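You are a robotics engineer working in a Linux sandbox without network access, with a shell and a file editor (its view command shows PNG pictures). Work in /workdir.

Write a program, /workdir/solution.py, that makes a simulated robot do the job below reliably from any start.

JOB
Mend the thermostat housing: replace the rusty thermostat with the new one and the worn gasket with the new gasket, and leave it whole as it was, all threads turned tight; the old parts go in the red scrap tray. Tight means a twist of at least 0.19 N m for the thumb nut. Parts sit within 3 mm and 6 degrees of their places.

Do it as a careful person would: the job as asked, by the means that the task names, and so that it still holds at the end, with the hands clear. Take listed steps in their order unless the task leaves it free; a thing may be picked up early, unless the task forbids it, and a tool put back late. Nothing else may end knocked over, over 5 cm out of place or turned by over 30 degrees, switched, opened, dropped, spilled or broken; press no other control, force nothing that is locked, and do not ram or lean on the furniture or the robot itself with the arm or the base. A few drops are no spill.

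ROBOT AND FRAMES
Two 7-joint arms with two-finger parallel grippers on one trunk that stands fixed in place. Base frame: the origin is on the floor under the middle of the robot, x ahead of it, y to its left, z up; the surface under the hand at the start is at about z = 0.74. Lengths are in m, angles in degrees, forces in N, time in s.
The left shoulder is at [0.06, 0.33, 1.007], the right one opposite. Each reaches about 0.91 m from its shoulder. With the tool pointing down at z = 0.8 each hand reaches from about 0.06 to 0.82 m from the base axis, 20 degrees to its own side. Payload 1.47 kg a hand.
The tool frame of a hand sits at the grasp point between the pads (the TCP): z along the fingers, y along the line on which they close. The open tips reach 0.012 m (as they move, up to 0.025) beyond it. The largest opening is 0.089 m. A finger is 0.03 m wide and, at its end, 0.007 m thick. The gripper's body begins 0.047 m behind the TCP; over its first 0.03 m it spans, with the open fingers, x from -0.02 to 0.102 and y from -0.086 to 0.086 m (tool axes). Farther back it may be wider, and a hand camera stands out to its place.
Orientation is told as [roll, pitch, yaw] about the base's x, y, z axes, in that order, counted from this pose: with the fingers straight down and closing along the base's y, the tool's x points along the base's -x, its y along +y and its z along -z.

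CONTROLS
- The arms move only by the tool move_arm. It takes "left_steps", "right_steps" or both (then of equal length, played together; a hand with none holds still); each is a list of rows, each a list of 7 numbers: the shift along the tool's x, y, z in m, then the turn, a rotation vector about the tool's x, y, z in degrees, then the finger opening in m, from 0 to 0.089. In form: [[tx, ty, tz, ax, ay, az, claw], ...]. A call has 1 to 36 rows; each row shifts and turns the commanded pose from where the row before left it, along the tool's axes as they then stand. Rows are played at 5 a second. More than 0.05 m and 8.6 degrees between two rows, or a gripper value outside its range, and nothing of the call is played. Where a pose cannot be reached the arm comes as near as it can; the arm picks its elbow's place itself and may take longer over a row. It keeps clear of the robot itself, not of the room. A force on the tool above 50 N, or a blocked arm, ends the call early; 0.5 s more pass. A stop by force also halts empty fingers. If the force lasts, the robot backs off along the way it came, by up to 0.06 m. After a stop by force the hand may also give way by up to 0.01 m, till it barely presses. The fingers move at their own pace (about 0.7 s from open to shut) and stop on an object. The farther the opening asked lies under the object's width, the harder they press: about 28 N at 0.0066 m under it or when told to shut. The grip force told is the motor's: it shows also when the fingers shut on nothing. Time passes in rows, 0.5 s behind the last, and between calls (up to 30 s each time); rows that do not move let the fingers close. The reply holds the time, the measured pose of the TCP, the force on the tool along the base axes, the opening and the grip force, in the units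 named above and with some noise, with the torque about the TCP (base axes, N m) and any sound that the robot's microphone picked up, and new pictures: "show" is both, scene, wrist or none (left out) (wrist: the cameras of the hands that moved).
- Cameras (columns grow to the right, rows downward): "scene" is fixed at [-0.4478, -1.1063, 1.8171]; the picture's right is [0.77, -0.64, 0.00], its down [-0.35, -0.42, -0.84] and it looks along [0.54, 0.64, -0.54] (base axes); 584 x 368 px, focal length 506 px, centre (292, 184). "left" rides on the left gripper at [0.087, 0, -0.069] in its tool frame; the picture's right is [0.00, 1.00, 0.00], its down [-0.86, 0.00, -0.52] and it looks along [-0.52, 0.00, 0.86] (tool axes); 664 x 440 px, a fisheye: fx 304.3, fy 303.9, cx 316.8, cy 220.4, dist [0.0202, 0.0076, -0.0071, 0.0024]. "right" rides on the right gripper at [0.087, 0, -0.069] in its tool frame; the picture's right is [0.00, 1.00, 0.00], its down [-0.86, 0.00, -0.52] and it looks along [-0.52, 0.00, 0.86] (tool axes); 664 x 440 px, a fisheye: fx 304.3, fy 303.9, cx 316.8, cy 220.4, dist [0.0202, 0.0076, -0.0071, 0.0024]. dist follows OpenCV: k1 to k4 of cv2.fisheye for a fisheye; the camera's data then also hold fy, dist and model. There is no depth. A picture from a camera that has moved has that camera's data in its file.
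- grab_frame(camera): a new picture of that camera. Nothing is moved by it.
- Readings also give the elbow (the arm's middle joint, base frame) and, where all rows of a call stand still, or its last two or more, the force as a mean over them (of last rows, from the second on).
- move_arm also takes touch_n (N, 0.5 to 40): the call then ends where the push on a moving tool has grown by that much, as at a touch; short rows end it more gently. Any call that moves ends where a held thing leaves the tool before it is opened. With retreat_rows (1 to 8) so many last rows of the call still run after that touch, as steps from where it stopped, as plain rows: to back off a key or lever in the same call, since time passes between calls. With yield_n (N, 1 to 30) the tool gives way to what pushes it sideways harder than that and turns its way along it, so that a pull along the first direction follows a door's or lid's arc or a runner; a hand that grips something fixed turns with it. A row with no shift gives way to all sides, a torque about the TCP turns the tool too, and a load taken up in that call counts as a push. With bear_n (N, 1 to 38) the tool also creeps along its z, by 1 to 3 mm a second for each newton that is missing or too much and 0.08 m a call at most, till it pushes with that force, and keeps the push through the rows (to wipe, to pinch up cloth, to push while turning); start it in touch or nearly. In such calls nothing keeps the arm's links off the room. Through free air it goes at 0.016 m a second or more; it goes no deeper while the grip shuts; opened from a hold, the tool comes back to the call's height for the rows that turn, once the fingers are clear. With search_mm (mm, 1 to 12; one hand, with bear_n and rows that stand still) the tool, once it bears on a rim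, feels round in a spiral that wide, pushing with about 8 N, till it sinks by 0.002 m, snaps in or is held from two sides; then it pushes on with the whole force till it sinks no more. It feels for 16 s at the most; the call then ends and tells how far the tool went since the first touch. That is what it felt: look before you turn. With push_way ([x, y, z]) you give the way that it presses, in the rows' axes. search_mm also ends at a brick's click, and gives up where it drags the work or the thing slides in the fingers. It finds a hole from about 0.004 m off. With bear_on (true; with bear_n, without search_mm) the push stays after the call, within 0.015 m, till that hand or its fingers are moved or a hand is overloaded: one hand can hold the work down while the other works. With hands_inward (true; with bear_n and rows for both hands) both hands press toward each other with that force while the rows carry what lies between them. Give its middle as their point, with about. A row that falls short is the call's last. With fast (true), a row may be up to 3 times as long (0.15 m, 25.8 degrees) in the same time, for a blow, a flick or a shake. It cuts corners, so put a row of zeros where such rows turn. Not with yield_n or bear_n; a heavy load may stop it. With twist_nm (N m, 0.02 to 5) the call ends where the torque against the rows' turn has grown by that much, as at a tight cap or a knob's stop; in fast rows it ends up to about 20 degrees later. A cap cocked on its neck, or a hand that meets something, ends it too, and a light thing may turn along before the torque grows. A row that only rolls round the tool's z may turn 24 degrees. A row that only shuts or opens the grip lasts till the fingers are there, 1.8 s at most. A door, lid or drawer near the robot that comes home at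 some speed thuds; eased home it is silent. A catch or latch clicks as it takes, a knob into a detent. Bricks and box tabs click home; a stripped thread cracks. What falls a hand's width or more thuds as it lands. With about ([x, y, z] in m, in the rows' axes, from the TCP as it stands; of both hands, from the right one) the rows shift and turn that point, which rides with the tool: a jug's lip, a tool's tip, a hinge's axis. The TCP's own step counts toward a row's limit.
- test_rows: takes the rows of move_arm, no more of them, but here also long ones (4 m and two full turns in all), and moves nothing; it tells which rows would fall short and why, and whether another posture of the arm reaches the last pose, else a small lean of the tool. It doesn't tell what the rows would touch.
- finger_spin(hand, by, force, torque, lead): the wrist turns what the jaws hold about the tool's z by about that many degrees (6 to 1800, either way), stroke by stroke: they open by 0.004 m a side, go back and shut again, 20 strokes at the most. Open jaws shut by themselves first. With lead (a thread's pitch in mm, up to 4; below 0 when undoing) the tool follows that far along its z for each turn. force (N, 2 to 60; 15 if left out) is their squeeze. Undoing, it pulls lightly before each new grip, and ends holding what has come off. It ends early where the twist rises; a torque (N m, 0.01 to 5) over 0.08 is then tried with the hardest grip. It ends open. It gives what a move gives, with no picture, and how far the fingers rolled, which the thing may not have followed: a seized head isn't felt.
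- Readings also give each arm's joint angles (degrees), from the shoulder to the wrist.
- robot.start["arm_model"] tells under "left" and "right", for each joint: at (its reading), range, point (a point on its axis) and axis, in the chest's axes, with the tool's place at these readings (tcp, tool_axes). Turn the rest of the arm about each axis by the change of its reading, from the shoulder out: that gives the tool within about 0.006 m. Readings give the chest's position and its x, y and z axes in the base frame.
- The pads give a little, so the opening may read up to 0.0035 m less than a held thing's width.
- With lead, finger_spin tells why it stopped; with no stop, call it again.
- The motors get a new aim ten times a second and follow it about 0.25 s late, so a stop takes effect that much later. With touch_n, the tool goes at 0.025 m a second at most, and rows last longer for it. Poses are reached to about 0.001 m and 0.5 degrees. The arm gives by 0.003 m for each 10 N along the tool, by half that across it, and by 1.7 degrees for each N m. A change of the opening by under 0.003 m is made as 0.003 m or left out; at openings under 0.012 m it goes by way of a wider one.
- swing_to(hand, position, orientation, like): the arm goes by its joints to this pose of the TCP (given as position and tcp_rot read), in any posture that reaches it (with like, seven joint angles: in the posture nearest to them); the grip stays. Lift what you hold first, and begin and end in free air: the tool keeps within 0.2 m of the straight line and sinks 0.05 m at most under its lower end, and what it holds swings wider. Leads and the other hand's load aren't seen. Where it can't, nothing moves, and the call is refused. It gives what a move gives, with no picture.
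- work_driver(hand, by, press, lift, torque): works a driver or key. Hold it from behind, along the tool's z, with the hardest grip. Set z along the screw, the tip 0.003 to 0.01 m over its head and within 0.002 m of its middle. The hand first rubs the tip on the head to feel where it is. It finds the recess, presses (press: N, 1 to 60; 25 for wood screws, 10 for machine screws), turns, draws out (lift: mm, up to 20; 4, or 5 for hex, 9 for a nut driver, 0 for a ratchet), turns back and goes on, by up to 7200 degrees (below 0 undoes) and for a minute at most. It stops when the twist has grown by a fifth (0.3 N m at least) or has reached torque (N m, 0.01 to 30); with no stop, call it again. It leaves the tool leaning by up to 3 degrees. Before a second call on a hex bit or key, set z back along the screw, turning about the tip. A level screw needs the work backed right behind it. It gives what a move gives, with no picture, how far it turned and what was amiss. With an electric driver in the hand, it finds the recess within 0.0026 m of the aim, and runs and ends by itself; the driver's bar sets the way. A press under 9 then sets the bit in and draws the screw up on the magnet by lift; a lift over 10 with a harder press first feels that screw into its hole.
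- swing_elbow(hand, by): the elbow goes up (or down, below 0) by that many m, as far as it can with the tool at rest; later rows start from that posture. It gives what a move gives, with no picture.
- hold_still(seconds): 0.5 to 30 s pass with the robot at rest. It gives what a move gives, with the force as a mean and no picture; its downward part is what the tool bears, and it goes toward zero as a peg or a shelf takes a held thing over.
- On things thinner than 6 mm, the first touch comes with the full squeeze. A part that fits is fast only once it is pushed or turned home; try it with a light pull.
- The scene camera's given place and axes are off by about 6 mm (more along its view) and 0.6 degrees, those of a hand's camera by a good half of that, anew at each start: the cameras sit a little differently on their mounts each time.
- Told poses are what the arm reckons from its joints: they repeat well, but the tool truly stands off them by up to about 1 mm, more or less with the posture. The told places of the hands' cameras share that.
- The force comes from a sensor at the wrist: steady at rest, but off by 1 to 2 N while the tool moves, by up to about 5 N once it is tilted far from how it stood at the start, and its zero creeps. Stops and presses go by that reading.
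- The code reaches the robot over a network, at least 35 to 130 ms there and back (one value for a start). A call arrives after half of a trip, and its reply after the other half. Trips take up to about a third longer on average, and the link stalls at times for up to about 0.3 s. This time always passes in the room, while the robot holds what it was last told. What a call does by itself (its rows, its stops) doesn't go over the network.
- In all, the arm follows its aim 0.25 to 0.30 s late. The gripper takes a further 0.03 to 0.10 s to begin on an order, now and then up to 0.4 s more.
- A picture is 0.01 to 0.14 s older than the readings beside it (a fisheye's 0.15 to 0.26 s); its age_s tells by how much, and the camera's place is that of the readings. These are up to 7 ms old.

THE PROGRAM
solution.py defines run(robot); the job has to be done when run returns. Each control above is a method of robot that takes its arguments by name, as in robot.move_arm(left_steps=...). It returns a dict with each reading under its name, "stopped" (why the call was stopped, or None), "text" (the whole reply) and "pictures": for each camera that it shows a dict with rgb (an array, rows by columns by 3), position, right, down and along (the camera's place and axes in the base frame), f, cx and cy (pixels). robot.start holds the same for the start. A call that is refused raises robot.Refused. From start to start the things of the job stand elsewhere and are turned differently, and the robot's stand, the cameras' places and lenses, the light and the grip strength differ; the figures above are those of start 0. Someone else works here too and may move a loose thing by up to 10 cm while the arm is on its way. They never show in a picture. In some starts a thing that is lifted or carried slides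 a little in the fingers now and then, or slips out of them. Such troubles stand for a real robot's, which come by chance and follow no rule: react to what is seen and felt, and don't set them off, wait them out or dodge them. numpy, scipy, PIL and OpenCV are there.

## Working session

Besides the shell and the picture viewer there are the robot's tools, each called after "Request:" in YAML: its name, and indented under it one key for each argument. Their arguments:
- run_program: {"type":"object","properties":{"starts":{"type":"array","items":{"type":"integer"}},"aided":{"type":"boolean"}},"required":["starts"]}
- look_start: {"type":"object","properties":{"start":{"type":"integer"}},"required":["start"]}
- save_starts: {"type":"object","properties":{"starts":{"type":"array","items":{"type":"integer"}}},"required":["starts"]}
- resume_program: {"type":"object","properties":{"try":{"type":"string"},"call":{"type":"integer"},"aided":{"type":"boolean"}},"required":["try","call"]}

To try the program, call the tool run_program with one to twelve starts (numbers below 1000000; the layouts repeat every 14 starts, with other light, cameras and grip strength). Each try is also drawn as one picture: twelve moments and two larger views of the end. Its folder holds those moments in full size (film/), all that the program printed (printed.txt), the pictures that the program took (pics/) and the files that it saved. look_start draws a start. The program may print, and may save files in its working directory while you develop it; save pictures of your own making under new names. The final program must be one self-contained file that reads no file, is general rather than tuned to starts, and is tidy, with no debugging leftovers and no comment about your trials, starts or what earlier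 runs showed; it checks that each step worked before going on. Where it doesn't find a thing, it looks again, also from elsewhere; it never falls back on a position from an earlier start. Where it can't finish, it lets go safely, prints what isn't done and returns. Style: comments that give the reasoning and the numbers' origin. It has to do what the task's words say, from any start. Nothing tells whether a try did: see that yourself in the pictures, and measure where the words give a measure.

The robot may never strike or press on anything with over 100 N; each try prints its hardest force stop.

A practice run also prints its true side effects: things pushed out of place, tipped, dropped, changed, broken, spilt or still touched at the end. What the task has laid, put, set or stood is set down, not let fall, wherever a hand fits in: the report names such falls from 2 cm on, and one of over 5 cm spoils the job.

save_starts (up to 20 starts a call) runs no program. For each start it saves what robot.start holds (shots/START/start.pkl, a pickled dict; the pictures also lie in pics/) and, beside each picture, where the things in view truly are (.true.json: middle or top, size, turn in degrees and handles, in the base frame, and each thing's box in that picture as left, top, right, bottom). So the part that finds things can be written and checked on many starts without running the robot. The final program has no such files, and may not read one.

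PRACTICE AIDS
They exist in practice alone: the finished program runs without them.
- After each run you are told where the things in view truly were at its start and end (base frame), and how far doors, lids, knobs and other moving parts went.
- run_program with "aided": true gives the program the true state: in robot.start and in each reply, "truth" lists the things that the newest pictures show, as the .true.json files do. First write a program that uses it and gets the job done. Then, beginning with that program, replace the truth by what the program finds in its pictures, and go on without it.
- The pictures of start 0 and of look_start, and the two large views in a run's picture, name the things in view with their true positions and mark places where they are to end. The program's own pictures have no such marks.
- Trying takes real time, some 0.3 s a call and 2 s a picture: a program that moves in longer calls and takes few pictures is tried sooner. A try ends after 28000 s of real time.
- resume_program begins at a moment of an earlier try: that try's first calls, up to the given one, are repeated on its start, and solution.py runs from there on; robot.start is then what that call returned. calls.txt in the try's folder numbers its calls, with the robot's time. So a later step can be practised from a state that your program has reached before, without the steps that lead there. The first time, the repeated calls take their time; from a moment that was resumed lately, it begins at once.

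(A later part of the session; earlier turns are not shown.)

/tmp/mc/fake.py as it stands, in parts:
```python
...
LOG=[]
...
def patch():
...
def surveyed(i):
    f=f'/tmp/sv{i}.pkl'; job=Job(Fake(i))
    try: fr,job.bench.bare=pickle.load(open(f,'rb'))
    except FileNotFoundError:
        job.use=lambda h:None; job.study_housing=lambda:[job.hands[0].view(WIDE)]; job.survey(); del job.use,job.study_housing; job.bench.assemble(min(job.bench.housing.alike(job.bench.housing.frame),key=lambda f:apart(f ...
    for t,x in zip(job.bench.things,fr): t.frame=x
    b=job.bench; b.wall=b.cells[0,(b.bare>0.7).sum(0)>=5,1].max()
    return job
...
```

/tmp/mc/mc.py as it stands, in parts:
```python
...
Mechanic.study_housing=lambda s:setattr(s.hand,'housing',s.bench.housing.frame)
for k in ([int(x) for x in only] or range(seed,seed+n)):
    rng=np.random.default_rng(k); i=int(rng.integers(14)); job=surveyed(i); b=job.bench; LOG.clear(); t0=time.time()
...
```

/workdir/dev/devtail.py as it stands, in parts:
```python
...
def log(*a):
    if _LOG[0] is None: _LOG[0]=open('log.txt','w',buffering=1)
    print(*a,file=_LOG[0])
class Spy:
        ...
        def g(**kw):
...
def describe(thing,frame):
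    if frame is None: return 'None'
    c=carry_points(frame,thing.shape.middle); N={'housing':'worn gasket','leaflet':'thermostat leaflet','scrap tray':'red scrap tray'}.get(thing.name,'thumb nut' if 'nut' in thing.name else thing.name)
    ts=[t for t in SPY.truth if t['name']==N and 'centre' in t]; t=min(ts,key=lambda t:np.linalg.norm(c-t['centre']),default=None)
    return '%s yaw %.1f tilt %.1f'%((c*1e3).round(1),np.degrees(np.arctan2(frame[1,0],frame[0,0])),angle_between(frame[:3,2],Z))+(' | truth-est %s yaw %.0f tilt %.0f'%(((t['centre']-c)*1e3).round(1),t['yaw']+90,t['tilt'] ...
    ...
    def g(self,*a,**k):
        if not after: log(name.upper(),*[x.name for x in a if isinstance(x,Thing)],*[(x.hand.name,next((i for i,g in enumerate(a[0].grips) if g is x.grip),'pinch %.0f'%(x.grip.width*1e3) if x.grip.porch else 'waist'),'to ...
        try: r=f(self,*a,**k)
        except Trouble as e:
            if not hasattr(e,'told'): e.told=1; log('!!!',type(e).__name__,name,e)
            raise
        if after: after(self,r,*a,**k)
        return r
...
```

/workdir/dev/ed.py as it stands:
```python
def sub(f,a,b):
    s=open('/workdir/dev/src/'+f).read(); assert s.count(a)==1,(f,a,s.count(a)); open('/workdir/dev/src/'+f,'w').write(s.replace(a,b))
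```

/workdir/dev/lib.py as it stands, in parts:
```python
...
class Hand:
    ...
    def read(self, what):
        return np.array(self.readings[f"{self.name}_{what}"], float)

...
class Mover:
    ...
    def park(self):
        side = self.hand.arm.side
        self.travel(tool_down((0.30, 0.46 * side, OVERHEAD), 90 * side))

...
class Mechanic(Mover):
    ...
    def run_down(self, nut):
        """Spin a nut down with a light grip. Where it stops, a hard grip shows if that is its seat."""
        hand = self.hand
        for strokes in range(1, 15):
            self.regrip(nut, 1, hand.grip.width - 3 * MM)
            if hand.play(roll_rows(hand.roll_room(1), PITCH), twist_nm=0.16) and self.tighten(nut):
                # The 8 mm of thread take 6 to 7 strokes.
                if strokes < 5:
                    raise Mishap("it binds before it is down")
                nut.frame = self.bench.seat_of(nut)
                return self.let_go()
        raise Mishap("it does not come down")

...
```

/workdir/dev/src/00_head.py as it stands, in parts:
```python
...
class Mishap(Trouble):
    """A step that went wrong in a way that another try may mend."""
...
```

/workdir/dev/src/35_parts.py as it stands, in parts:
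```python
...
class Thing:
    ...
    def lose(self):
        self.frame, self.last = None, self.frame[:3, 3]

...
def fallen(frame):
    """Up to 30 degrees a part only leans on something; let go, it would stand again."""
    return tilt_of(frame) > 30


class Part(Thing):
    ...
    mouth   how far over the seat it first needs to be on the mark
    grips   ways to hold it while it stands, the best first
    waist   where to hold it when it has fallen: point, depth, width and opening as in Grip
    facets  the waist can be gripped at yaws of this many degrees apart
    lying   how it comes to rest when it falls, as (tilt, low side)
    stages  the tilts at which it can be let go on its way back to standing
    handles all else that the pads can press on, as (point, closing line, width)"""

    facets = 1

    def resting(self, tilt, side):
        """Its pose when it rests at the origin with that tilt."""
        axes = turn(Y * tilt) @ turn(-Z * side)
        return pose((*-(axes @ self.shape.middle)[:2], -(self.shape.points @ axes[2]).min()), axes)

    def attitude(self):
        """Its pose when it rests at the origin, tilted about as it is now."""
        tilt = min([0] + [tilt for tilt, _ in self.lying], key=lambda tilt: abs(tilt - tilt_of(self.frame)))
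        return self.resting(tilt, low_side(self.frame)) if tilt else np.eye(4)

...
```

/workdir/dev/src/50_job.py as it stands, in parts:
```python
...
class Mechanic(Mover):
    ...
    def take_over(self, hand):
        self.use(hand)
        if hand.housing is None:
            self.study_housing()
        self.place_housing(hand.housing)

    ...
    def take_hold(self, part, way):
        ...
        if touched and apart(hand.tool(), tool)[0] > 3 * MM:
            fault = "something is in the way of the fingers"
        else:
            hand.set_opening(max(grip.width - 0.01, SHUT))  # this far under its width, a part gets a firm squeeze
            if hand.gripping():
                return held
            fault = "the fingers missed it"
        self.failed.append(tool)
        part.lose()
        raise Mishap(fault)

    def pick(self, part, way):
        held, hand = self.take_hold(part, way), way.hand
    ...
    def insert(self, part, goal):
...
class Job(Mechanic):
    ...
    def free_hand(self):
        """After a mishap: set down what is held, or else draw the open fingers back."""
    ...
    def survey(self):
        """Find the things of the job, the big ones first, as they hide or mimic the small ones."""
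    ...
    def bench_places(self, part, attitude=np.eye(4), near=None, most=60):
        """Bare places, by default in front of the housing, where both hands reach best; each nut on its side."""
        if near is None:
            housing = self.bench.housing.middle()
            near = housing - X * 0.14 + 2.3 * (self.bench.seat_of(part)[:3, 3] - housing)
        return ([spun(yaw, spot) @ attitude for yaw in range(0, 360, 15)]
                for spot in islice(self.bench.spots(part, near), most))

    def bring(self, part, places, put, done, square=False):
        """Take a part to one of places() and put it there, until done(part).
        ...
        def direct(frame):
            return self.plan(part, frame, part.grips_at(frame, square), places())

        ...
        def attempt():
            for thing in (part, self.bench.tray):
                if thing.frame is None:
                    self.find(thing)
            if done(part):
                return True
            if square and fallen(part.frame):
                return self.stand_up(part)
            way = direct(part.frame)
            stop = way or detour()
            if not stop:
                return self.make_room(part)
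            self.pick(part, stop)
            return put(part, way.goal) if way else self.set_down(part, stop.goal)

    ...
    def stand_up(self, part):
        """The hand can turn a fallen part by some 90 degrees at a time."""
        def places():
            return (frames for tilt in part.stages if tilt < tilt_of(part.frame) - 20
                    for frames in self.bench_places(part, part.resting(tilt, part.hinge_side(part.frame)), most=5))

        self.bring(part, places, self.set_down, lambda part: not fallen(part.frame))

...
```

Request:
run_program:
  starts: [300,301,302,303,304,305,306,307,308,309,310,311]

```text
start 300: the program ran to its end; ended at 778 s after 428 calls; force stops 0; side effects: none; picture: runs/032_start300/film.png
truly, at the start (base frame, m): new thermostat middle [0.466, 0.053, 0.763], turned 147.0 degrees; new gasket middle [0.678, -0.241, 0.757], turned 103.0 degrees; water outlet middle [0.65, 0.17, 0.855], turned -90.0 degrees; thumb nut middle [0.645, 0.224, 0.834], turned -90.0 degrees; thumb nut middle [0.645, 0.116, 0.834], turned -90.0 degrees; worn gasket middle [0.645, 0.17, 0.81], turned -90.0 degrees; red scrap tray top [0.751, 0.452, 0.744], turned -121.0 degrees; belt pulley middle [0.517, -0.23, 0.749], turned -92.0 degrees; drilled block middle [0.625, -0.04, 0.756], turned -90.0 degrees
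truly, at the end (base frame, m): new gasket middle [0.645, 0.17, 0.81], turned -90.0 degrees; water outlet middle [0.649, 0.171, 0.855], turned -90.0 degrees; thumb nut middle [0.645, 0.224, 0.834], turned -87.0 degrees; thumb nut middle [0.645, 0.116, 0.834], turned 40.0 degrees; rusty thermostat middle [0.761, 0.528, 0.767], turned -1.0 degrees; worn gasket middle [0.743, 0.424, 0.75], turned -122.0 degrees; red scrap tray top [0.751, 0.452, 0.744], turned -121.0 degrees
new thermostat: it has been moved; trying again
The housing is mended.

start 301: the program ran to its end; ended at 993 s after 489 calls; force stops 0; side effects: none; picture: runs/032_start301/film.png
truly, at the start (base frame, m): new thermostat middle [0.501, 0.037, 0.763], turned 118.0 degrees; new gasket middle [0.761, -0.246, 0.757], turned 158.0 degrees; water outlet middle [0.65, 0.17, 0.855], turned -90.0 degrees; thumb nut middle [0.645, 0.224, 0.834], turned -90.0 degrees; thumb nut middle [0.645, 0.116, 0.834], turned -90.0 degrees; worn gasket middle [0.645, 0.17, 0.81], turned -90.0 degrees; red scrap tray top [0.76, 0.403, 0.744], turned -112.0 degrees; belt pulley middle [0.517, -0.23, 0.749], turned -92.0 degrees; drilled block middle [0.625, -0.04, 0.756], turned -90.0 degrees
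truly, at the end (base frame, m): new gasket middle [0.645, 0.169, 0.81], turned -90.0 degrees; water outlet middle [0.65, 0.17, 0.855], turned -90.0 degrees; thumb nut middle [0.645, 0.224, 0.834], turned -88.0 degrees; thumb nut middle [0.645, 0.116, 0.834], turned 174.0 degrees; rusty thermostat middle [0.757, 0.481, 0.767], turned -22.0 degrees; worn gasket middle [0.756, 0.374, 0.75], turned -112.0 degrees; red scrap tray top [0.76, 0.403, 0.744], turned -112.0 degrees
right thumb nut: it slipped out of the fingers; trying again
new thermostat: the fingers missed it; trying again
The housing is mended.

start 302: the program ran to its end; ended at 851 s after 454 calls; force stops 0; side effects: none; picture: runs/032_start302/film.png
truly, at the start (base frame, m): new thermostat middle [0.41, -0.083, 0.763], turned -2.0 degrees; new gasket middle [0.734, -0.363, 0.755], turned -59.0 degrees; water outlet middle [0.6, 0.07, 0.855], turned -90.0 degrees; thumb nut middle [0.595, 0.124, 0.834], turned -90.0 degrees; thumb nut middle [0.595, 0.016, 0.834], turned -90.0 degrees; worn gasket middle [0.595, 0.07, 0.81], turned -90.0 degrees; red scrap tray top [0.602, 0.318, 0.744], turned -77.0 degrees; drilled block middle [0.575, -0.14, 0.756], turned -90.0 degrees; belt pulley middle [0.467, -0.33, 0.749], turned -92.0 degrees
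truly, at the end (base frame, m): new gasket middle [0.595, 0.07, 0.81], turned -90.0 degrees; water outlet middle [0.6, 0.07, 0.855], turned -90.0 degrees; thumb nut middle [0.595, 0.124, 0.834], turned -40.0 degrees; thumb nut middle [0.595, 0.016, 0.834], turned 26.0 degrees; rusty thermostat middle [0.589, 0.242, 0.767], turned -77.0 degrees; worn gasket middle [0.597, 0.345, 0.75], turned -77.0 degrees; red scrap tray top [0.602, 0.318, 0.744], turned -77.0 degrees; belt pulley middle [0.467, -0.33, 0.749], turned -92.0 degrees
new gasket: it slipped out of the fingers; trying again
new gasket: it slipped out of the fingers; trying again
The housing is mended.

start 303: the program ran to its end; ended at 739 s after 398 calls; force stops 0; side effects: none; picture: runs/032_start303/film.png
truly, at the start (base frame, m): new thermostat middle [0.485, -0.356, 0.763], turned 122.0 degrees; new gasket middle [0.542, -0.5, 0.762], turned 105.0 degrees; water outlet middle [0.6, -0.03, 0.855], turned -90.0 degrees; thumb nut middle [0.595, 0.024, 0.834], turned -90.0 degrees; thumb nut middle [0.595, -0.084, 0.834], turned -90.0 degrees; worn gasket middle [0.595, -0.03, 0.81], turned -90.0 degrees; red scrap tray top [0.664, 0.198, 0.744], turned -54.0 degrees
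truly, at the end (base frame, m): new gasket middle [0.595, -0.029, 0.81], turned 90.0 degrees; water outlet middle [0.6, -0.03, 0.855], turned -90.0 degrees; thumb nut middle [0.595, 0.024, 0.834], turned 71.0 degrees; thumb nut middle [0.595, -0.084, 0.834], turned 141.0 degrees; rusty thermostat middle [0.68, 0.124, 0.767], turned -85.0 degrees; worn gasket middle [0.648, 0.222, 0.75], turned -54.0 degrees; red scrap tray top [0.664, 0.198, 0.744], turned -54.0 degrees; belt pulley middle [0.494, -0.5, 0.749], turned -69.0 degrees; ribbed board middle [0.597, -0.428, 0.748], turned -66.0 degrees
The housing is mended.

start 304: the program ran to its end; ended at 819 s after 435 calls; force stops 0; side effects: none; picture: runs/032_start304/film.png
truly, at the start (base frame, m): new thermostat middle [0.799, 0.015, 0.763], turned 4.0 degrees; new gasket middle [0.737, -0.276, 0.762], turned -70.0 degrees; water outlet middle [0.7, 0.12, 0.855], turned -90.0 degrees; thumb nut middle [0.695, 0.174, 0.834], turned -90.0 degrees; thumb nut middle [0.695, 0.066, 0.834], turned -90.0 degrees; worn gasket middle [0.695, 0.12, 0.81], turned -90.0 degrees; red scrap tray top [0.638, 0.387, 0.744], turned -100.0 degrees; belt pulley middle [0.567, -0.28, 0.749], turned -92.0 degrees
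truly, at the end (base frame, m): new gasket middle [0.695, 0.12, 0.81], turned 90.0 degrees; water outlet middle [0.699, 0.12, 0.855], turned -90.0 degrees; thumb nut middle [0.695, 0.174, 0.834], turned -12.0 degrees; thumb nut middle [0.695, 0.066, 0.834], turned 77.0 degrees; rusty thermostat middle [0.656, 0.312, 0.767], turned -100.0 degrees; worn gasket middle [0.643, 0.414, 0.75], turned -100.0 degrees; red scrap tray top [0.638, 0.387, 0.744], turned -100.0 degrees
new gasket: it has been moved; trying again
The housing is mended.

start 305: the program ran to its end; ended at 773 s after 408 calls; force stops 0; side effects: none; picture: runs/032_start305/film.png
truly, at the start (base frame, m): new thermostat middle [0.426, -0.1, 0.763], turned -71.0 degrees; new gasket middle [0.556, -0.389, 0.757], turned 34.0 degrees; water outlet middle [0.6, 0.02, 0.855], turned -90.0 degrees; thumb nut middle [0.595, 0.074, 0.834], turned -90.0 degrees; thumb nut middle [0.595, -0.034, 0.834], turned -90.0 degrees; worn gasket middle [0.595, 0.02, 0.81], turned -90.0 degrees; red scrap tray top [0.484, 0.298, 0.744], turned -59.0 degrees; red scrap tray middle [0.484, 0.298, 0.752], turned -59.0 degrees
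truly, at the end (base frame, m): new gasket middle [0.595, 0.021, 0.81], turned 90.0 degrees; water outlet middle [0.599, 0.02, 0.855], turned -90.0 degrees; thumb nut middle [0.595, 0.074, 0.834], turned -25.0 degrees; thumb nut middle [0.595, -0.034, 0.834], turned 118.0 degrees; rusty thermostat middle [0.474, 0.373, 0.767], turned -89.0 degrees; worn gasket middle [0.498, 0.273, 0.75], turned -59.0 degrees; red scrap tray top [0.484, 0.298, 0.744], turned -59.0 degrees; belt pulley middle [0.467, -0.38, 0.749], turned -92.0 degrees; red scrap tray middle [0.484, 0.298, 0.752], turned -59.0 degrees
The housing is mended.

start 306: the program ran to its end; ended at 864 s after 438 calls; force stops 0; side effects: none; picture: runs/032_start306/film.png
truly, at the start (base frame, m): new thermostat middle [0.449, 0.012, 0.763], turned -144.0 degrees; new gasket middle [0.802, -0.241, 0.757], turned 39.0 degrees; water outlet middle [0.7, 0.17, 0.855], turned -90.0 degrees; thumb nut middle [0.695, 0.224, 0.834], turned -90.0 degrees; thumb nut middle [0.695, 0.116, 0.834], turned -90.0 degrees; worn gasket middle [0.695, 0.17, 0.81], turned -90.0 degrees; red scrap tray top [0.643, 0.434, 0.744], turned -104.0 degrees; belt pulley middle [0.567, -0.23, 0.749], turned -92.0 degrees; drilled block middle [0.675, -0.04, 0.756], turned -90.0 degrees
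truly, at the end (base frame, m): new gasket middle [0.695, 0.17, 0.81], turned 90.0 degrees; water outlet middle [0.699, 0.171, 0.855], turned -90.0 degrees; thumb nut middle [0.695, 0.224, 0.834], turned -25.0 degrees; thumb nut middle [0.695, 0.116, 0.834], turned 58.0 degrees; rusty thermostat middle [0.69, 0.495, 0.767], turned -45.0 degrees; worn gasket middle [0.643, 0.405, 0.75], turned -104.0 degrees; red scrap tray top [0.643, 0.434, 0.744], turned -104.0 degrees
worn gasket: it slipped out of the fingers; trying again
The housing is mended.

start 307: the program ran to its end; ended at 817 s after 427 calls; force stops 0; side effects: none; picture: runs/032_start307/film.png
truly, at the start (base frame, m): new thermostat middle [0.501, -0.192, 0.763], turned -157.0 degrees; new gasket middle [0.612, -0.436, 0.758], turned 137.0 degrees; water outlet middle [0.65, -0.03, 0.855], turned -90.0 degrees; thumb nut middle [0.645, 0.024, 0.834], turned -90.0 degrees; thumb nut middle [0.645, -0.084, 0.834], turned -90.0 degrees; worn gasket middle [0.645, -0.03, 0.81], turned -90.0 degrees; red scrap tray top [0.575, 0.235, 0.744], turned -75.0 degrees; red scrap tray middle [0.575, 0.235, 0.752], turned -75.0 degrees
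truly, at the end (base frame, m): new thermostat middle [0.646, -0.03, 0.798], turned -90.0 degrees; new gasket middle [0.645, -0.03, 0.81], turned 90.0 degrees; water outlet middle [0.65, -0.03, 0.855], turned -90.0 degrees; thumb nut middle [0.645, 0.024, 0.834], turned 89.0 degrees; thumb nut middle [0.645, -0.084, 0.834], turned -5.0 degrees; rusty thermostat middle [0.587, 0.307, 0.767], turned -76.0 degrees; worn gasket middle [0.583, 0.207, 0.75], turned -76.0 degrees; red scrap tray top [0.575, 0.235, 0.744], turned -75.0 degrees; belt pulley middle [0.517, -0.43, 0.749], turned -92.0 degrees
right thumb nut: the fingers missed it; trying again
The housing is mended.

start 308: the program ran to its end; ended at 791 s after 405 calls; force stops 0; side effects: none; picture: runs/032_start308/film.png
truly, at the start (base frame, m): new thermostat middle [0.439, -0.057, 0.763], turned 178.0 degrees; new gasket middle [0.487, -0.345, 0.746], turned -150.0 degrees; water outlet middle [0.65, 0.12, 0.855], turned -90.0 degrees; thumb nut middle [0.645, 0.174, 0.834], turned -90.0 degrees; thumb nut middle [0.645, 0.066, 0.834], turned -90.0 degrees; worn gasket middle [0.645, 0.12, 0.81], turned -90.0 degrees; red scrap tray top [0.567, 0.419, 0.744], turned -60.0 degrees; ribbed board middle [0.499, -0.25, 0.748], turned -69.0 degrees
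truly, at the end (base frame, m): new gasket middle [0.645, 0.121, 0.81], turned 90.0 degrees; water outlet middle [0.65, 0.12, 0.855], turned -91.0 degrees; thumb nut middle [0.645, 0.174, 0.834], turned -24.0 degrees; thumb nut middle [0.645, 0.066, 0.834], turned 86.0 degrees; rusty thermostat middle [0.532, 0.48, 0.767], turned -30.0 degrees; worn gasket middle [0.581, 0.394, 0.75], turned -60.0 degrees; red scrap tray top [0.567, 0.419, 0.744], turned -60.0 degrees; belt pulley middle [0.393, -0.318, 0.749], turned -71.0 degrees; red scrap tray middle [0.567, 0.419, 0.752], turned -60.0 degrees; ribbed board middle [0.499, -0.249, 0.748], turned -69.0 degrees
The housing is mended.

start 309: the program ran to its end; ended at 805 s after 405 calls; force stops 0; side effects: none; picture: runs/032_start309/film.png
truly, at the start (base frame, m): new thermostat middle [0.668, -0.269, 0.763], turned -130.0 degrees; new gasket middle [0.605, -0.451, 0.758], turned 163.0 degrees; water outlet middle [0.6, -0.03, 0.855], turned -90.0 degrees; thumb nut middle [0.595, 0.024, 0.834], turned -90.0 degrees; thumb nut middle [0.595, -0.084, 0.834], turned -90.0 degrees; worn gasket middle [0.595, -0.03, 0.81], turned -90.0 degrees; red scrap tray top [0.586, 0.217, 0.744], turned -69.0 degrees; drilled block middle [0.575, -0.24, 0.756], turned -90.0 degrees; belt pulley middle [0.467, -0.43, 0.749], turned -92.0 degrees; ribbed board middle [0.597, -0.393, 0.748], turned -92.0 degrees
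truly, at the end (base frame, m): new gasket middle [0.595, -0.03, 0.81], turned -90.0 degrees; water outlet middle [0.6, -0.03, 0.855], turned -90.0 degrees; thumb nut middle [0.595, 0.024, 0.834], turned 32.0 degrees; thumb nut middle [0.595, -0.084, 0.834], turned 60.0 degrees; rusty thermostat middle [0.589, 0.293, 0.767], turned -69.0 degrees; worn gasket middle [0.605, 0.193, 0.75], turned -69.0 degrees; red scrap tray top [0.586, 0.217, 0.744], turned -69.0 degrees; belt pulley middle [0.467, -0.43, 0.749], turned -92.0 degrees
The housing is mended.

start 310: the program ran to its end; ended at 771 s after 400 calls; force stops 0; side effects: none; picture: runs/032_start310/film.png
truly, at the start (base frame, m): new thermostat middle [0.466, -0.072, 0.763], turned -80.0 degrees; new gasket middle [0.661, -0.432, 0.756], turned -80.0 degrees; water outlet middle [0.65, 0.02, 0.855], turned -90.0 degrees; thumb nut middle [0.645, 0.074, 0.834], turned -90.0 degrees; thumb nut middle [0.645, -0.034, 0.834], turned -90.0 degrees; worn gasket middle [0.645, 0.02, 0.81], turned -90.0 degrees; red scrap tray top [0.777, 0.227, 0.744], turned -84.0 degrees
truly, at the end (base frame, m): new gasket middle [0.644, 0.021, 0.81], turned -90.0 degrees; water outlet middle [0.65, 0.02, 0.855], turned -90.0 degrees; thumb nut middle [0.645, 0.074, 0.834], turned -46.0 degrees; thumb nut middle [0.645, -0.034, 0.834], turned 20.0 degrees; rusty thermostat middle [0.754, 0.154, 0.767], turned -54.0 degrees; worn gasket middle [0.775, 0.254, 0.75], turned -84.0 degrees; red scrap tray top [0.777, 0.227, 0.744], turned -84.0 degrees; belt pulley middle [0.517, -0.38, 0.749], turned -92.0 degrees
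The housing is mended.

start 311: the program ran to its end; ended at 783 s after 418 calls; force stops 0; side effects: none; picture: runs/032_start311/film.png
truly, at the start (base frame, m): new thermostat middle [0.647, -0.119, 0.763], turned -94.0 degrees; new gasket middle [0.344, -0.305, 0.756], turned 22.0 degrees; water outlet middle [0.55, -0.03, 0.855], turned -90.0 degrees; thumb nut middle [0.545, 0.024, 0.834], turned -90.0 degrees; thumb nut middle [0.545, -0.084, 0.834], turned -90.0 degrees; worn gasket middle [0.545, -0.03, 0.81], turned -90.0 degrees; red scrap tray top [0.575, 0.211, 0.744], turned -126.0 degrees; red scrap tray middle [0.575, 0.211, 0.752], turned -126.0 degrees
truly, at the end (base frame, m): new gasket middle [0.545, -0.029, 0.81], turned -90.0 degrees; water outlet middle [0.55, -0.03, 0.855], turned -90.0 degrees; thumb nut middle [0.545, 0.024, 0.834], turned 23.0 degrees; thumb nut middle [0.545, -0.084, 0.834], turned 76.0 degrees; rusty thermostat middle [0.559, 0.137, 0.767], turned -66.0 degrees; worn gasket middle [0.592, 0.233, 0.75], turned 54.0 degrees; red scrap tray top [0.575, 0.211, 0.744], turned -126.0 degrees; belt pulley middle [0.302, -0.341, 0.749], turned -93.0 degrees; ribbed board middle [0.54, -0.405, 0.748], turned -90.0 degrees
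The housing is mended.
```

```bash
cd /workdir/runs; for r in 032_start3*; do echo "$r $(grep -A1 -E 'twist_nm=0.(3|21)' $r/log.txt | grep -v '^--' | sed -E 's/.*a\[ *0\. +0\. +(64|8)\.\] (twist_nm=[0-9.]+)?.* T(-?[0-9.]+) J7 -?[0-9]+ *(STOP stopped in row ([0-9]+))?.*/\2 T\3 r\5;/; s/twist_nm=//; s/ r;/;/; s/^ +[0-9]+ .*/-/' | tr '\n' ' ')"; done; for r in 032_start3*; do echo "$r $(awk '/^LINE_UP new thermostat/{f=1} /^PICK new gasket/{f=0} f' $r/log.txt | grep 'fit new thermostat' | tail -1)"; done; grep -h TEXT 032*/log.txt | sort | uniq -c; tail -qn1 032*/log.txt
```

```text
032_start300 0.3 T-0.18 r8;  T0.34; 0.3 T-0.27 r3;  T0.26; 0.3 T-0.20 r2;  T0.27; 0.3 T-0.20 r2;  T0.32; 
032_start301 0.3 T-0.18 r3;  T0.47; 0.3 T-0.21 r7;  T0.42; 0.3 T-0.26 r2;  T0.35; 0.3 T-0.22 r2;  T0.33; 
032_start302 0.3 T-0.21 r5;  T0.28; 0.3 T-0.16 r7;  T0.33; 0.3 T-0.18 r3;  T0.27; 0.3 T-0.21 r2;  T0.29; 
032_start303 0.3 T-0.20 r3;  T0.35; 0.3 T-0.23 r4;  T0.37; 0.3 T-0.14 r2;  T0.30; 0.3 T-0.17 r3;  T0.35; 
032_start304 0.3 T-0.24 r3;  T0.37; 0.3 T-0.23 r6;  T0.27; 0.3 T-0.23 r4;  T0.30; 0.3 T-0.31 r2;  T0.39; 
032_start305 0.3 T-0.14 r6;  T0.26; 0.3 T-0.14 r7;  T0.24; 0.3 T-0.12 r4;  T0.21; 0.3 T-0.14 r6;  T0.23; 
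032_start306 0.3 T-0.23 r3;  T0.39; 0.3 T-0.22 r3;  T0.38; 0.3 T-0.18 r3;  T0.29; 0.3 T-0.25 r3;  T0.33; 
032_start307 0.3 T-0.19 r4;  T0.35; 0.3 T-0.22 r2;  T0.35; 0.3 T-0.25 r2;  T0.37; 0.3 T-0.19 r2;  T0.29; 
032_start308 0.3 T-0.18 r8;  T0.30; 0.3 T-0.15 r7;  T0.32; 0.3 T-0.14 r3;  T0.26; 0.3 T-0.15 r5;  T0.26; 
032_start309 0.3 T-0.15 r3;  T0.20; 0.3 T0.17; - 0.21 T-0.18 r2;  T0.14; 0.3 T-0.12 r6;  T0.19; 0.3 T-0.12 r8;  T0.20; 
032_start310 0.3 T-0.20 r3;  T0.17; 0.3 T-0.19 r7;  T0.19; 0.3 T-0.22 r3;  T0.35; 0.3 T-0.26 r3;  T0.40; 
032_start311 0.3 T-0.17 r10;  T0.21; 0.3 T-0.12 r7;  T0.17; 0.3 T0.15; - 0.21 T-0.10 r3;  T0.22; 0.3 T-0.15 r4;  T0.23; 
032_start300       fit new thermostat s0.66 [644.4 170.7 796.4] yaw -0.4 tilt 0.0
032_start301       fit new thermostat s0.67 [645.  168.7 797. ] yaw -0.2 tilt 0.0
032_start302       fit new thermostat s0.64 [595.1  70.8 796.6] yaw -0.6 tilt 0.1
032_start303       fit new thermostat s0.71 [595.8 -29.2 797.5] yaw 180.0 tilt 0.2
032_start304       fit new thermostat s0.66 [695.  120.4 797.5] yaw 179.1 tilt 0.1
032_start305       fit new thermostat s0.66 [594.5  19.5 796.5] yaw -0.3 tilt 0.0
032_start306       fit new thermostat s0.65 [695.4 170.4 796.7] yaw -0.1 tilt 0.0
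032_start307       fit new thermostat s0.64 [645.6 -29.5 796.4] yaw -0.6 tilt 0.0
032_start308       fit new thermostat s0.63 [643.2 118.2 797.2] yaw 179.1 tilt 0.1
032_start309       fit new thermostat s0.64 [594.8 -29.6 797.1] yaw 179.8 tilt 0.0
032_start310       fit new thermostat s0.64 [644.6  18.6 797.3] yaw -0.4 tilt 0.1
032_start311       fit new thermostat s0.64 [545.9 -29.4 797.6] yaw 179.9 tilt 0.1
END real 1104 cpu 27
END real 1373 cpu 70
END real 1188 cpu 48
END real 1046 cpu 26
END real 1152 cpu 31
END real 1136 cpu 26
END real 1209 cpu 38
END real 1122 cpu 37
END real 1162 cpu 25
END real 1184 cpu 26
END real 1124 cpu 26
END real 1109 cpu 27
```

View /workdir/runs/032_start302/film.png

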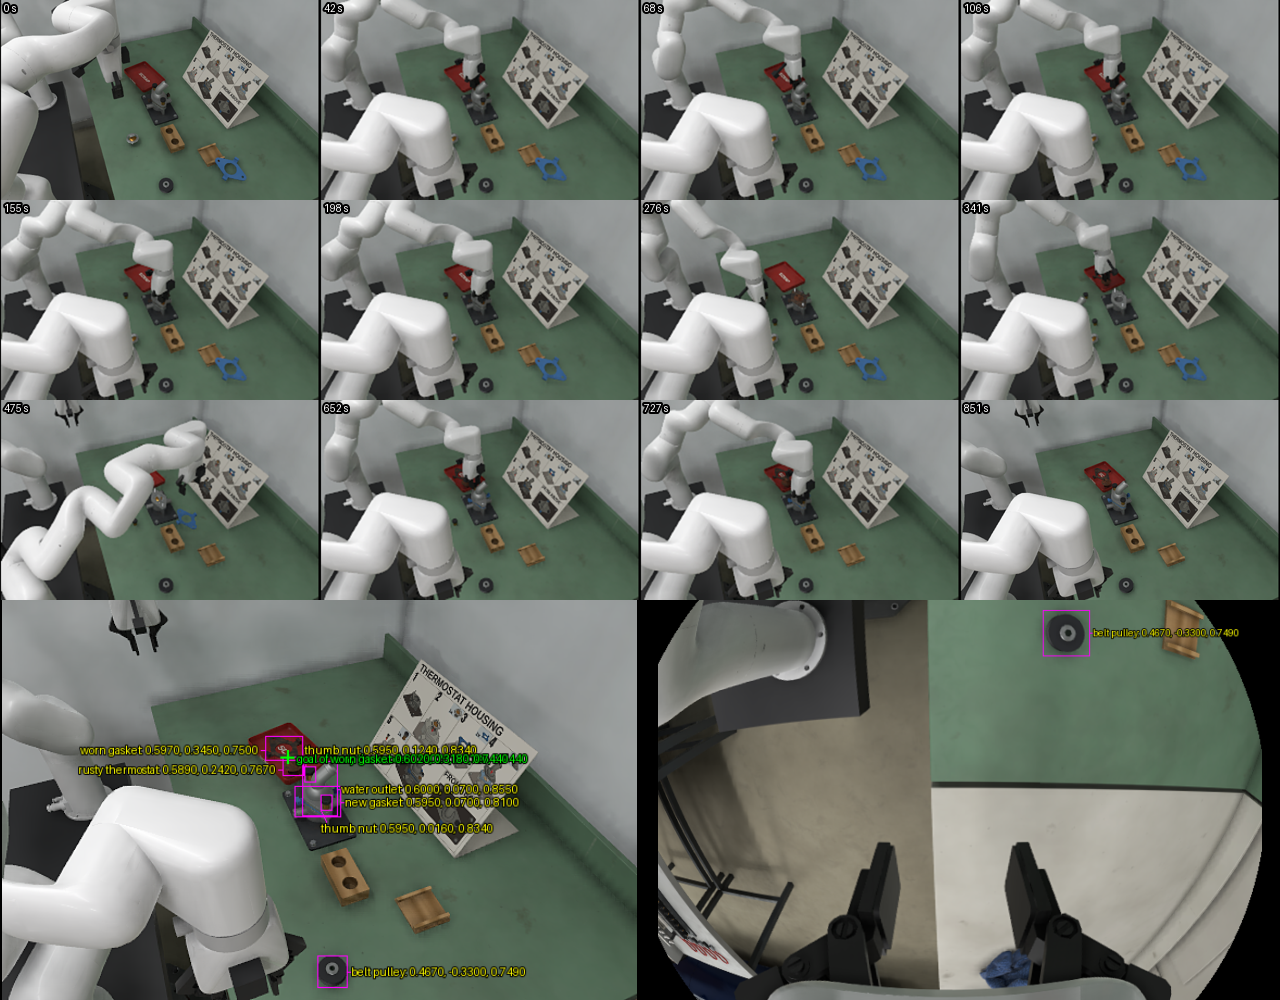

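```bash
cd /workdir/runs; python3 - <<'E'
import glob,re
for f in sorted(glob.glob('0[23]*/log.txt')):
    L=open(f).read().split('\n')
    for i,l in enumerate(L):
        if l.startswith('FIND worn') or l.startswith('FIND rusty'):
            name=l[5:]
            nxt=next((x for x in L[i+1:] if x.startswith(('PICK','END','STAND','!!!','FIND'))),'')
            if name not in nxt and nxt.startswith('PICK'):
                inj=any(x.startswith('INJECT') for x in L[max(0,i-12):i])
                last=[x for x in L[max(0,i-12):i] if '->' in x]
                fit=[x for x in L[i:i+40] if 'fit '+name in x][-1]
                print(f,name,'INJ' if inj else 'real'); print('   ','\n    '.join(x[:200] for x in last[-4:])); print(fit)
E
ls 032_start302; cat 032_start302/printed.txt
```

```text
024_start200/log.txt worn gasket real
      177  359.8 l 10r d[-0.1 -0.  14. ] a[0. 0. 0.] touch_n=2.5 -> [504.2 407.6 771.9] rot[   0.1    0.6 -140.6] w18.0 F[-0.1  0.2  0.3] T-0.01 J7 29 STOP stopped in row 7 (left hand): the force on the t
      178  360.8 l 1r d[0. 0. 0.] a[0. 0. 0.]  -> [504.1 407.6 771.7] rot[   0.1    0.6 -140.5] w30.0 F[-0.2  0.1  0.2] m0.2 T-0.02 J7 29 
      179  363.6 l 11r d[  0.6   0.  -55. ] a[0. 0. 0.] touch_n=8 -> [505.  408.4 826.8] rot[   0.1    0.7 -140.5] w30.0 F[-0.2  0.  -0.4] T-0.01 J7 29 
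      180  364.4 l 1r d[0. 0. 0.] a[0. 0. 0.] show=wrist -> [504.9 408.3 826.4] rot[   0.1    0.7 -140.5] w30.0 F[-0.1  0.2 -0.3] m-0.3 T0.00 J7 29 
      fit worn gasket q0.67 l0.57 s0.61 [544.  440.8 752.3] yaw 39.8 tilt 0.7 | truth-est [-0.   1.2 -2.3] yaw 40 tilt 0
029_start12/log.txt worn gasket INJ
      220  478.9 l 8r d[-35.5 -97.3  26.8] a[-8.4 -0.5  6.5]  -> [591.2 416.5 824.9] rot[ -0.1   0.1 166. ] w25.2 F[-0.2 -0.6  0.4] m0.4 T0.00 J7 -23 
      221  479.9 l 1r d[0. 0. 0.] a[0. 0. 0.]  -> [591.2 416.4 824.9] rot[ -0.1   0.1 166. ] w8.8 F[-0.3 -0.5  0.5] m0.5 T0.01 J7 -23 
      222  480.9 l 1r d[0. 0. 0.] a[0. 0. 0.]  -> [591.2 416.4 824.9] rot[ -0.1   0.1 166. ] w29.5 F[ 0.  -0.5  0.4] m0.4 T0.00 J7 -23 
      223  483.8 l 11r d[  0.1  -0.  -55. ] a[0. 0. 0.] touch_n=8 -> [591.2 416.6 880.5] rot[ -0.1   0.1 166. ] w29.5 F[ 0.1 -0.5  0.5] T-0.01 J7 -23 
      fit worn gasket q0.78 l0.73 s0.75 [641.1 397.1 749.9] yaw 165.1 tilt 0.2 | truth-est [-1.1  0.9  0.1] yaw -15 tilt 0
003l.pkl
005l.pkl
009l.pkl
059l.pkl
065l.pkl
068l.pkl
118l.pkl
124l.pkl
128l.pkl
138l.pkl
144l.pkl
148l.pkl
159l.pkl
165l.pkl
167l.pkl
178l.pkl
184l.pkl
187l.pkl
195l.pkl
198l.pkl
206l.pkl
209r.pkl
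211r.pkl
214r.pkl
228r.pkl
230r.pkl
232r.pkl
234r.pkl
237r.pkl
248r.pkl
250r.pkl
252r.pkl
254r.pkl
257r.pkl
265r.pkl
268r.pkl
273r.pkl
277r.pkl
288r.pkl
291r.pkl
299r.pkl
303l.pkl
313l.pkl
316l.pkl
361l.pkl
371l.pkl
374l.pkl
420l.pkl
438l.pkl
calls.txt
film
film.png
log.txt
pics
printed.txt
solution.py
new gasket: it slipped out of the fingers; trying again
new gasket: it slipped out of the fingers; trying again
The housing is mended.
```

```bash
cd /workdir/dev; rm -rf src_bak4; cp -r src src_bak4; cat > /tmp/e.py <<'E'
import sys; sys.path.insert(0,'/workdir/dev')
from ed import sub
sub('30_hand.py','''                part.lose()
                raise Mishap("it slipped out of the fingers")
''','''                part.lose()
                part.slipped = True
                raise Mishap("it slipped out of the fingers")
''')
sub('35_parts.py','''    facets = 1

    def resting''','''    facets = 1
    slipped = False

    def resting''')
sub('50_job.py','''            if done(part):
                return True
            if square and fallen(part.frame):
''','''            # What has merely fallen into its place is put there properly, if a hand gets at it.
            by_luck, part.slipped = part.slipped, False
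            if done(part) and not (by_luck and direct(part.frame)):
                return True
            if square and fallen(part.frame):
''')
E
python3 /tmp/e.py; cat > e5.py <<'E'

# practice: turn the new gasket over on purpose, then let the program turn it back
def _run(robot):
    job=Job(robot); b=job.bench; job.survey(); g=b.new_gasket
    places=lambda:(fr for tilt in (125,115,108) for side in (0,180) for fr in job.bench_places(g,g.resting(tilt,side),most=6))
    job.bring(g,places,job.set_down,lambda p:fallen(p.frame))
    print('flipped',describe(g,g.frame)); log('FLIPPED')
    job.stand_up(g)
    print('back',describe(g,g.frame))
    job.free_hand(); job.park()
E
./mk.sh e5.py; cat > t49.py <<'E'
from fake import *
import io,contextlib
jobs={int(i):surveyed(int(i)) for i in sys.argv[1:]}
src=open('mc.py').read(); rng=np.random.default_rng(0)
exec(src[src.index('patch()'):src.index('for k in (')])
for i,job in jobs.items():
    LOG.clear(); t0=time.time(); job.hand=job.hands[1]; job.take_over(job.hands[0]); g=job.bench.new_gasket
    places=lambda:(fr for tilt in (125,115,108) for side in (0,180) for fr in job.bench_places(g,g.resting(tilt,side),most=6))
    try: job.bring(g,places,job.set_down,lambda p:fallen(p.frame)); LOG.append('FLIPPED'); job.stand_up(g); r='ok'
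    except Exception as e: r='FAIL '+(repr(e) if isinstance(e,Trouble) else traceback.format_exc())
    print(i,r,'%.0fs'%(time.time()-t0)); print('\n'.join(l for l in LOG if 'swing' not in l),flush=True)
E
(timeout 500 python3 t49.py 0 > /tmp/o1.txt 2>&1 & timeout 500 python3 t49.py 11 > /tmp/o2.txt 2>&1; wait); cat /tmp/o1.txt /tmp/o2.txt
```

```text
0 ok 4s
  grip w18 porch 0.00 lean 39 -> 79
 pick new gasket right from [ 0.483 -0.34   0.748] tilt 3 to [0.449 0.125 0.795] tilt 115
FLIPPED
  grip w18 porch 0.00 lean 30 -> 80
 pick new gasket left from [0.45  0.12  0.751] tilt 180 to [0.454 0.124 0.792] tilt 70
11 ok 4s
  grip w18 porch 0.00 lean 30 -> 79
 pick new gasket right from [ 0.559 -0.396  0.745] tilt 10 to [0.399 0.065 0.795] tilt 115
FLIPPED
  grip w18 porch 0.00 lean 30 -> 80
 pick new gasket right from [0.4   0.06  0.751] tilt 180 to [0.403 0.055 0.792] tilt 70
```

Request:
run_program:
  starts: [0,11,2,5]
  aided: true

```text
start 0: the program ran to its end; ended at 494 s after 283 calls; force stops 0; side effects: none; picture: runs/033_start0/film.png
truly, at the start (base frame, m): new thermostat middle [0.439, -0.057, 0.763], turned 178.0 degrees; new gasket middle [0.487, -0.345, 0.746], turned -150.0 degrees; water outlet middle [0.65, 0.12, 0.855], turned -90.0 degrees; thumb nut middle [0.645, 0.174, 0.834], turned -90.0 degrees; thumb nut middle [0.645, 0.066, 0.834], turned -90.0 degrees; worn gasket middle [0.645, 0.12, 0.81], turned -90.0 degrees; red scrap tray top [0.567, 0.419, 0.744], turned -60.0 degrees; red scrap tray middle [0.567, 0.419, 0.752], turned -60.0 degrees; ribbed board middle [0.499, -0.25, 0.748], turned -69.0 degrees; drilled block middle [0.625, -0.09, 0.756], turned -90.0 degrees
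truly, at the end (base frame, m): new thermostat middle [0.439, -0.057, 0.763], turned 178.0 degrees; new gasket middle [0.852, -0.429, 0.746], turned 105.0 degrees; water outlet middle [0.65, 0.12, 0.855], turned -90.0 degrees; thumb nut middle [0.645, 0.174, 0.834], turned -90.0 degrees; thumb nut middle [0.645, 0.066, 0.834], turned -90.0 degrees; worn gasket middle [0.645, 0.12, 0.81], turned -90.0 degrees; red scrap tray top [0.567, 0.419, 0.744], turned -60.0 degrees; ribbed board middle [0.499, -0.25, 0.748], turned -68.0 degrees; drilled block middle [0.625, -0.09, 0.756], turned -90.0 degrees; belt pulley middle [0.393, -0.318, 0.749], turned -71.0 degrees; red scrap tray middle [0.567, 0.419, 0.752], turned -60.0 degrees
new gasket: something is in the way of the fingers; trying again
new gasket: a move was refused (it found no way there; nothing moved); trying again
new gasket: a move was refused (it found no way there; nothing moved); trying again
new gasket: a move was refused (it found no way there; nothing moved); trying again
new gasket: a move was refused (it found no way there; nothing moved); trying again
new gasket: a move was refused (it found no way there; nothing moved); trying again
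new gasket: a move was refused (it found no way there; nothing moved); trying again
new gasket: a move was refused (it found no way there; nothing moved); trying again
new gasket: a move was refused (it found no way there; nothing moved); trying again
new gasket: a move was refused (it found no way there; nothing moved); trying again
new gasket: a move was refused (it found no way there; nothing moved); trying again
new gasket: a move was refused (it found no way there; nothing moved); trying again
new gasket: a move was refused (it found no way there; nothing moved); trying again
new gasket: a move was refused (it found no way there; nothing moved); trying again
Traceback (most recent call last):
  File "solution.py", line 1919, in run
    try: _run(SPY)
         ~~~~^^^^^
  File "solution.py", line 1927, in _run
    job.bring(g,places,job.set_down,lambda p:fallen(p.frame))
    ~~~~~~~~~^^^^^^^^^^^^^^^^^^^^^^^^^^^^^^^^^^^^^^^^^^^^^^^^
  File "solution.py", line 1774, in bring
    self.persist(part.name, attempt)
    ~~~~~~~~~~~~^^^^^^^^^^^^^^^^^^^^
  File "solution.py", line 1677, in persist
    raise Trouble(f"all tries with the {name} failed")
<run_path>.Trouble: all tries with the new gasket failed

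start 11: the program ran to its end; ended at 170 s after 65 calls; force stops 0; side effects: none; picture: runs/033_start11/film.png
truly, at the start (base frame, m): new thermostat middle [0.426, -0.1, 0.763], turned -71.0 degrees; new gasket middle [0.556, -0.389, 0.757], turned 34.0 degrees; water outlet middle [0.6, 0.02, 0.855], turned -90.0 degrees; thumb nut middle [0.595, 0.074, 0.834], turned -90.0 degrees; thumb nut middle [0.595, -0.034, 0.834], turned -90.0 degrees; worn gasket middle [0.595, 0.02, 0.81], turned -90.0 degrees; red scrap tray top [0.484, 0.298, 0.744], turned -59.0 degrees
truly, at the end (base frame, m): new thermostat middle [0.426, -0.1, 0.763], turned -71.0 degrees; new gasket middle [0.403, -0.22, 0.746], turned -150.0 degrees; water outlet middle [0.6, 0.02, 0.855], turned -90.0 degrees; thumb nut middle [0.595, 0.074, 0.834], turned -90.0 degrees; thumb nut middle [0.595, -0.034, 0.834], turned -90.0 degrees; worn gasket middle [0.595, 0.02, 0.81], turned -90.0 degrees; red scrap tray top [0.484, 0.298, 0.744], turned -59.0 degrees; belt pulley middle [0.467, -0.38, 0.749], turned -92.0 degrees; red scrap tray middle [0.484, 0.298, 0.752], turned -59.0 degrees
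flipped [398.4  67.9 746.5] yaw -69.9 tilt 179.8 | truth-est [ 0.6  0.1 -0.5] yaw -70 tilt 180
back [ 403.  -220.1  746. ] yaw 120.3 tilt 0.1 | truth-est [ 0.   0.1 -0. ] yaw -60 tilt 0

start 2: the program ran to its end; ended at 418 s after 212 calls; force stops 0; side effects: none; picture: runs/033_start2/film.png
truly, at the start (base frame, m): new thermostat middle [0.466, -0.072, 0.763], turned -80.0 degrees; new gasket middle [0.661, -0.432, 0.756], turned -80.0 degrees; water outlet middle [0.65, 0.02, 0.855], turned -90.0 degrees; thumb nut middle [0.645, 0.074, 0.834], turned -90.0 degrees; thumb nut middle [0.645, -0.034, 0.834], turned -90.0 degrees; worn gasket middle [0.645, 0.02, 0.81], turned -90.0 degrees; red scrap tray top [0.777, 0.227, 0.744], turned -84.0 degrees; drilled block middle [0.625, -0.19, 0.756], turned -90.0 degrees; belt pulley middle [0.517, -0.38, 0.749], turned -92.0 degrees
truly, at the end (base frame, m): new thermostat middle [0.466, -0.072, 0.763], turned -80.0 degrees; new gasket middle [0.537, 0.259, 0.746], turned 90.0 degrees; water outlet middle [0.65, 0.02, 0.855], turned -90.0 degrees; thumb nut middle [0.645, 0.074, 0.834], turned -90.0 degrees; thumb nut middle [0.645, -0.034, 0.834], turned -90.0 degrees; worn gasket middle [0.645, 0.02, 0.81], turned -90.0 degrees; red scrap tray top [0.777, 0.227, 0.744], turned -84.0 degrees; belt pulley middle [0.517, -0.38, 0.749], turned -92.0 degrees
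new gasket: a move was refused (it found no way there; nothing moved); trying again
new gasket: a move was refused (it found no way there; nothing moved); trying again
new gasket: a move was refused (it found no way there; nothing moved); trying again
new gasket: a move was refused (it found no way there; nothing moved); trying again
new gasket: a move was refused (it found no way there; nothing moved); trying again
new gasket: a move was refused (it found no way there; nothing moved); trying again
new gasket: a move was refused (it found no way there; nothing moved); trying again
flipped [429.  108.8 746.6] yaw 135.8 tilt 179.6 | truth-est [ 1.  -0.8 -0.6] yaw 136 tilt 180
back [537.2 259.4 745.8] yaw 0.5 tilt 0.2 | truth-est [-0.2 -0.4  0.2] yaw 180 tilt 0

start 5: the program ran to its end; ended at 231 s after 95 calls; force stops 0; side effects: none; picture: runs/033_start5/film.png
truly, at the start (base frame, m): new thermostat middle [0.611, -0.226, 0.763], turned -79.0 degrees; new gasket middle [0.596, -0.473, 0.757], turned 90.0 degrees; water outlet middle [0.55, -0.03, 0.855], turned -90.0 degrees; thumb nut middle [0.545, 0.024, 0.834], turned -90.0 degrees; thumb nut middle [0.545, -0.084, 0.834], turned -90.0 degrees; worn gasket middle [0.545, -0.03, 0.81], turned -90.0 degrees; red scrap tray top [0.61, 0.243, 0.744], turned -72.0 degrees
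truly, at the end (base frame, m): new thermostat middle [0.611, -0.226, 0.763], turned -79.0 degrees; new gasket middle [0.341, 0.005, 0.746], turned -166.0 degrees; water outlet middle [0.55, -0.03, 0.855], turned -90.0 degrees; thumb nut middle [0.545, 0.024, 0.834], turned -90.0 degrees; thumb nut middle [0.545, -0.084, 0.834], turned -90.0 degrees; worn gasket middle [0.545, -0.03, 0.81], turned -90.0 degrees; red scrap tray top [0.61, 0.243, 0.744], turned -72.0 degrees; belt pulley middle [0.417, -0.43, 0.749], turned -92.0 degrees; ribbed board middle [0.555, -0.417, 0.748], turned -60.0 degrees
flipped [350.7 -27.9 746. ] yaw 102.6 tilt 179.7 | truth-est [ 0.3 -0.1  0. ] yaw -78 tilt 180
new gasket: a move was refused (it found no way there; nothing moved); trying again
back [341.    4.7 745.9] yaw 104.8 tilt 0.3 | truth-est [0.  0.3 0.1] yaw -76 tilt 0
```

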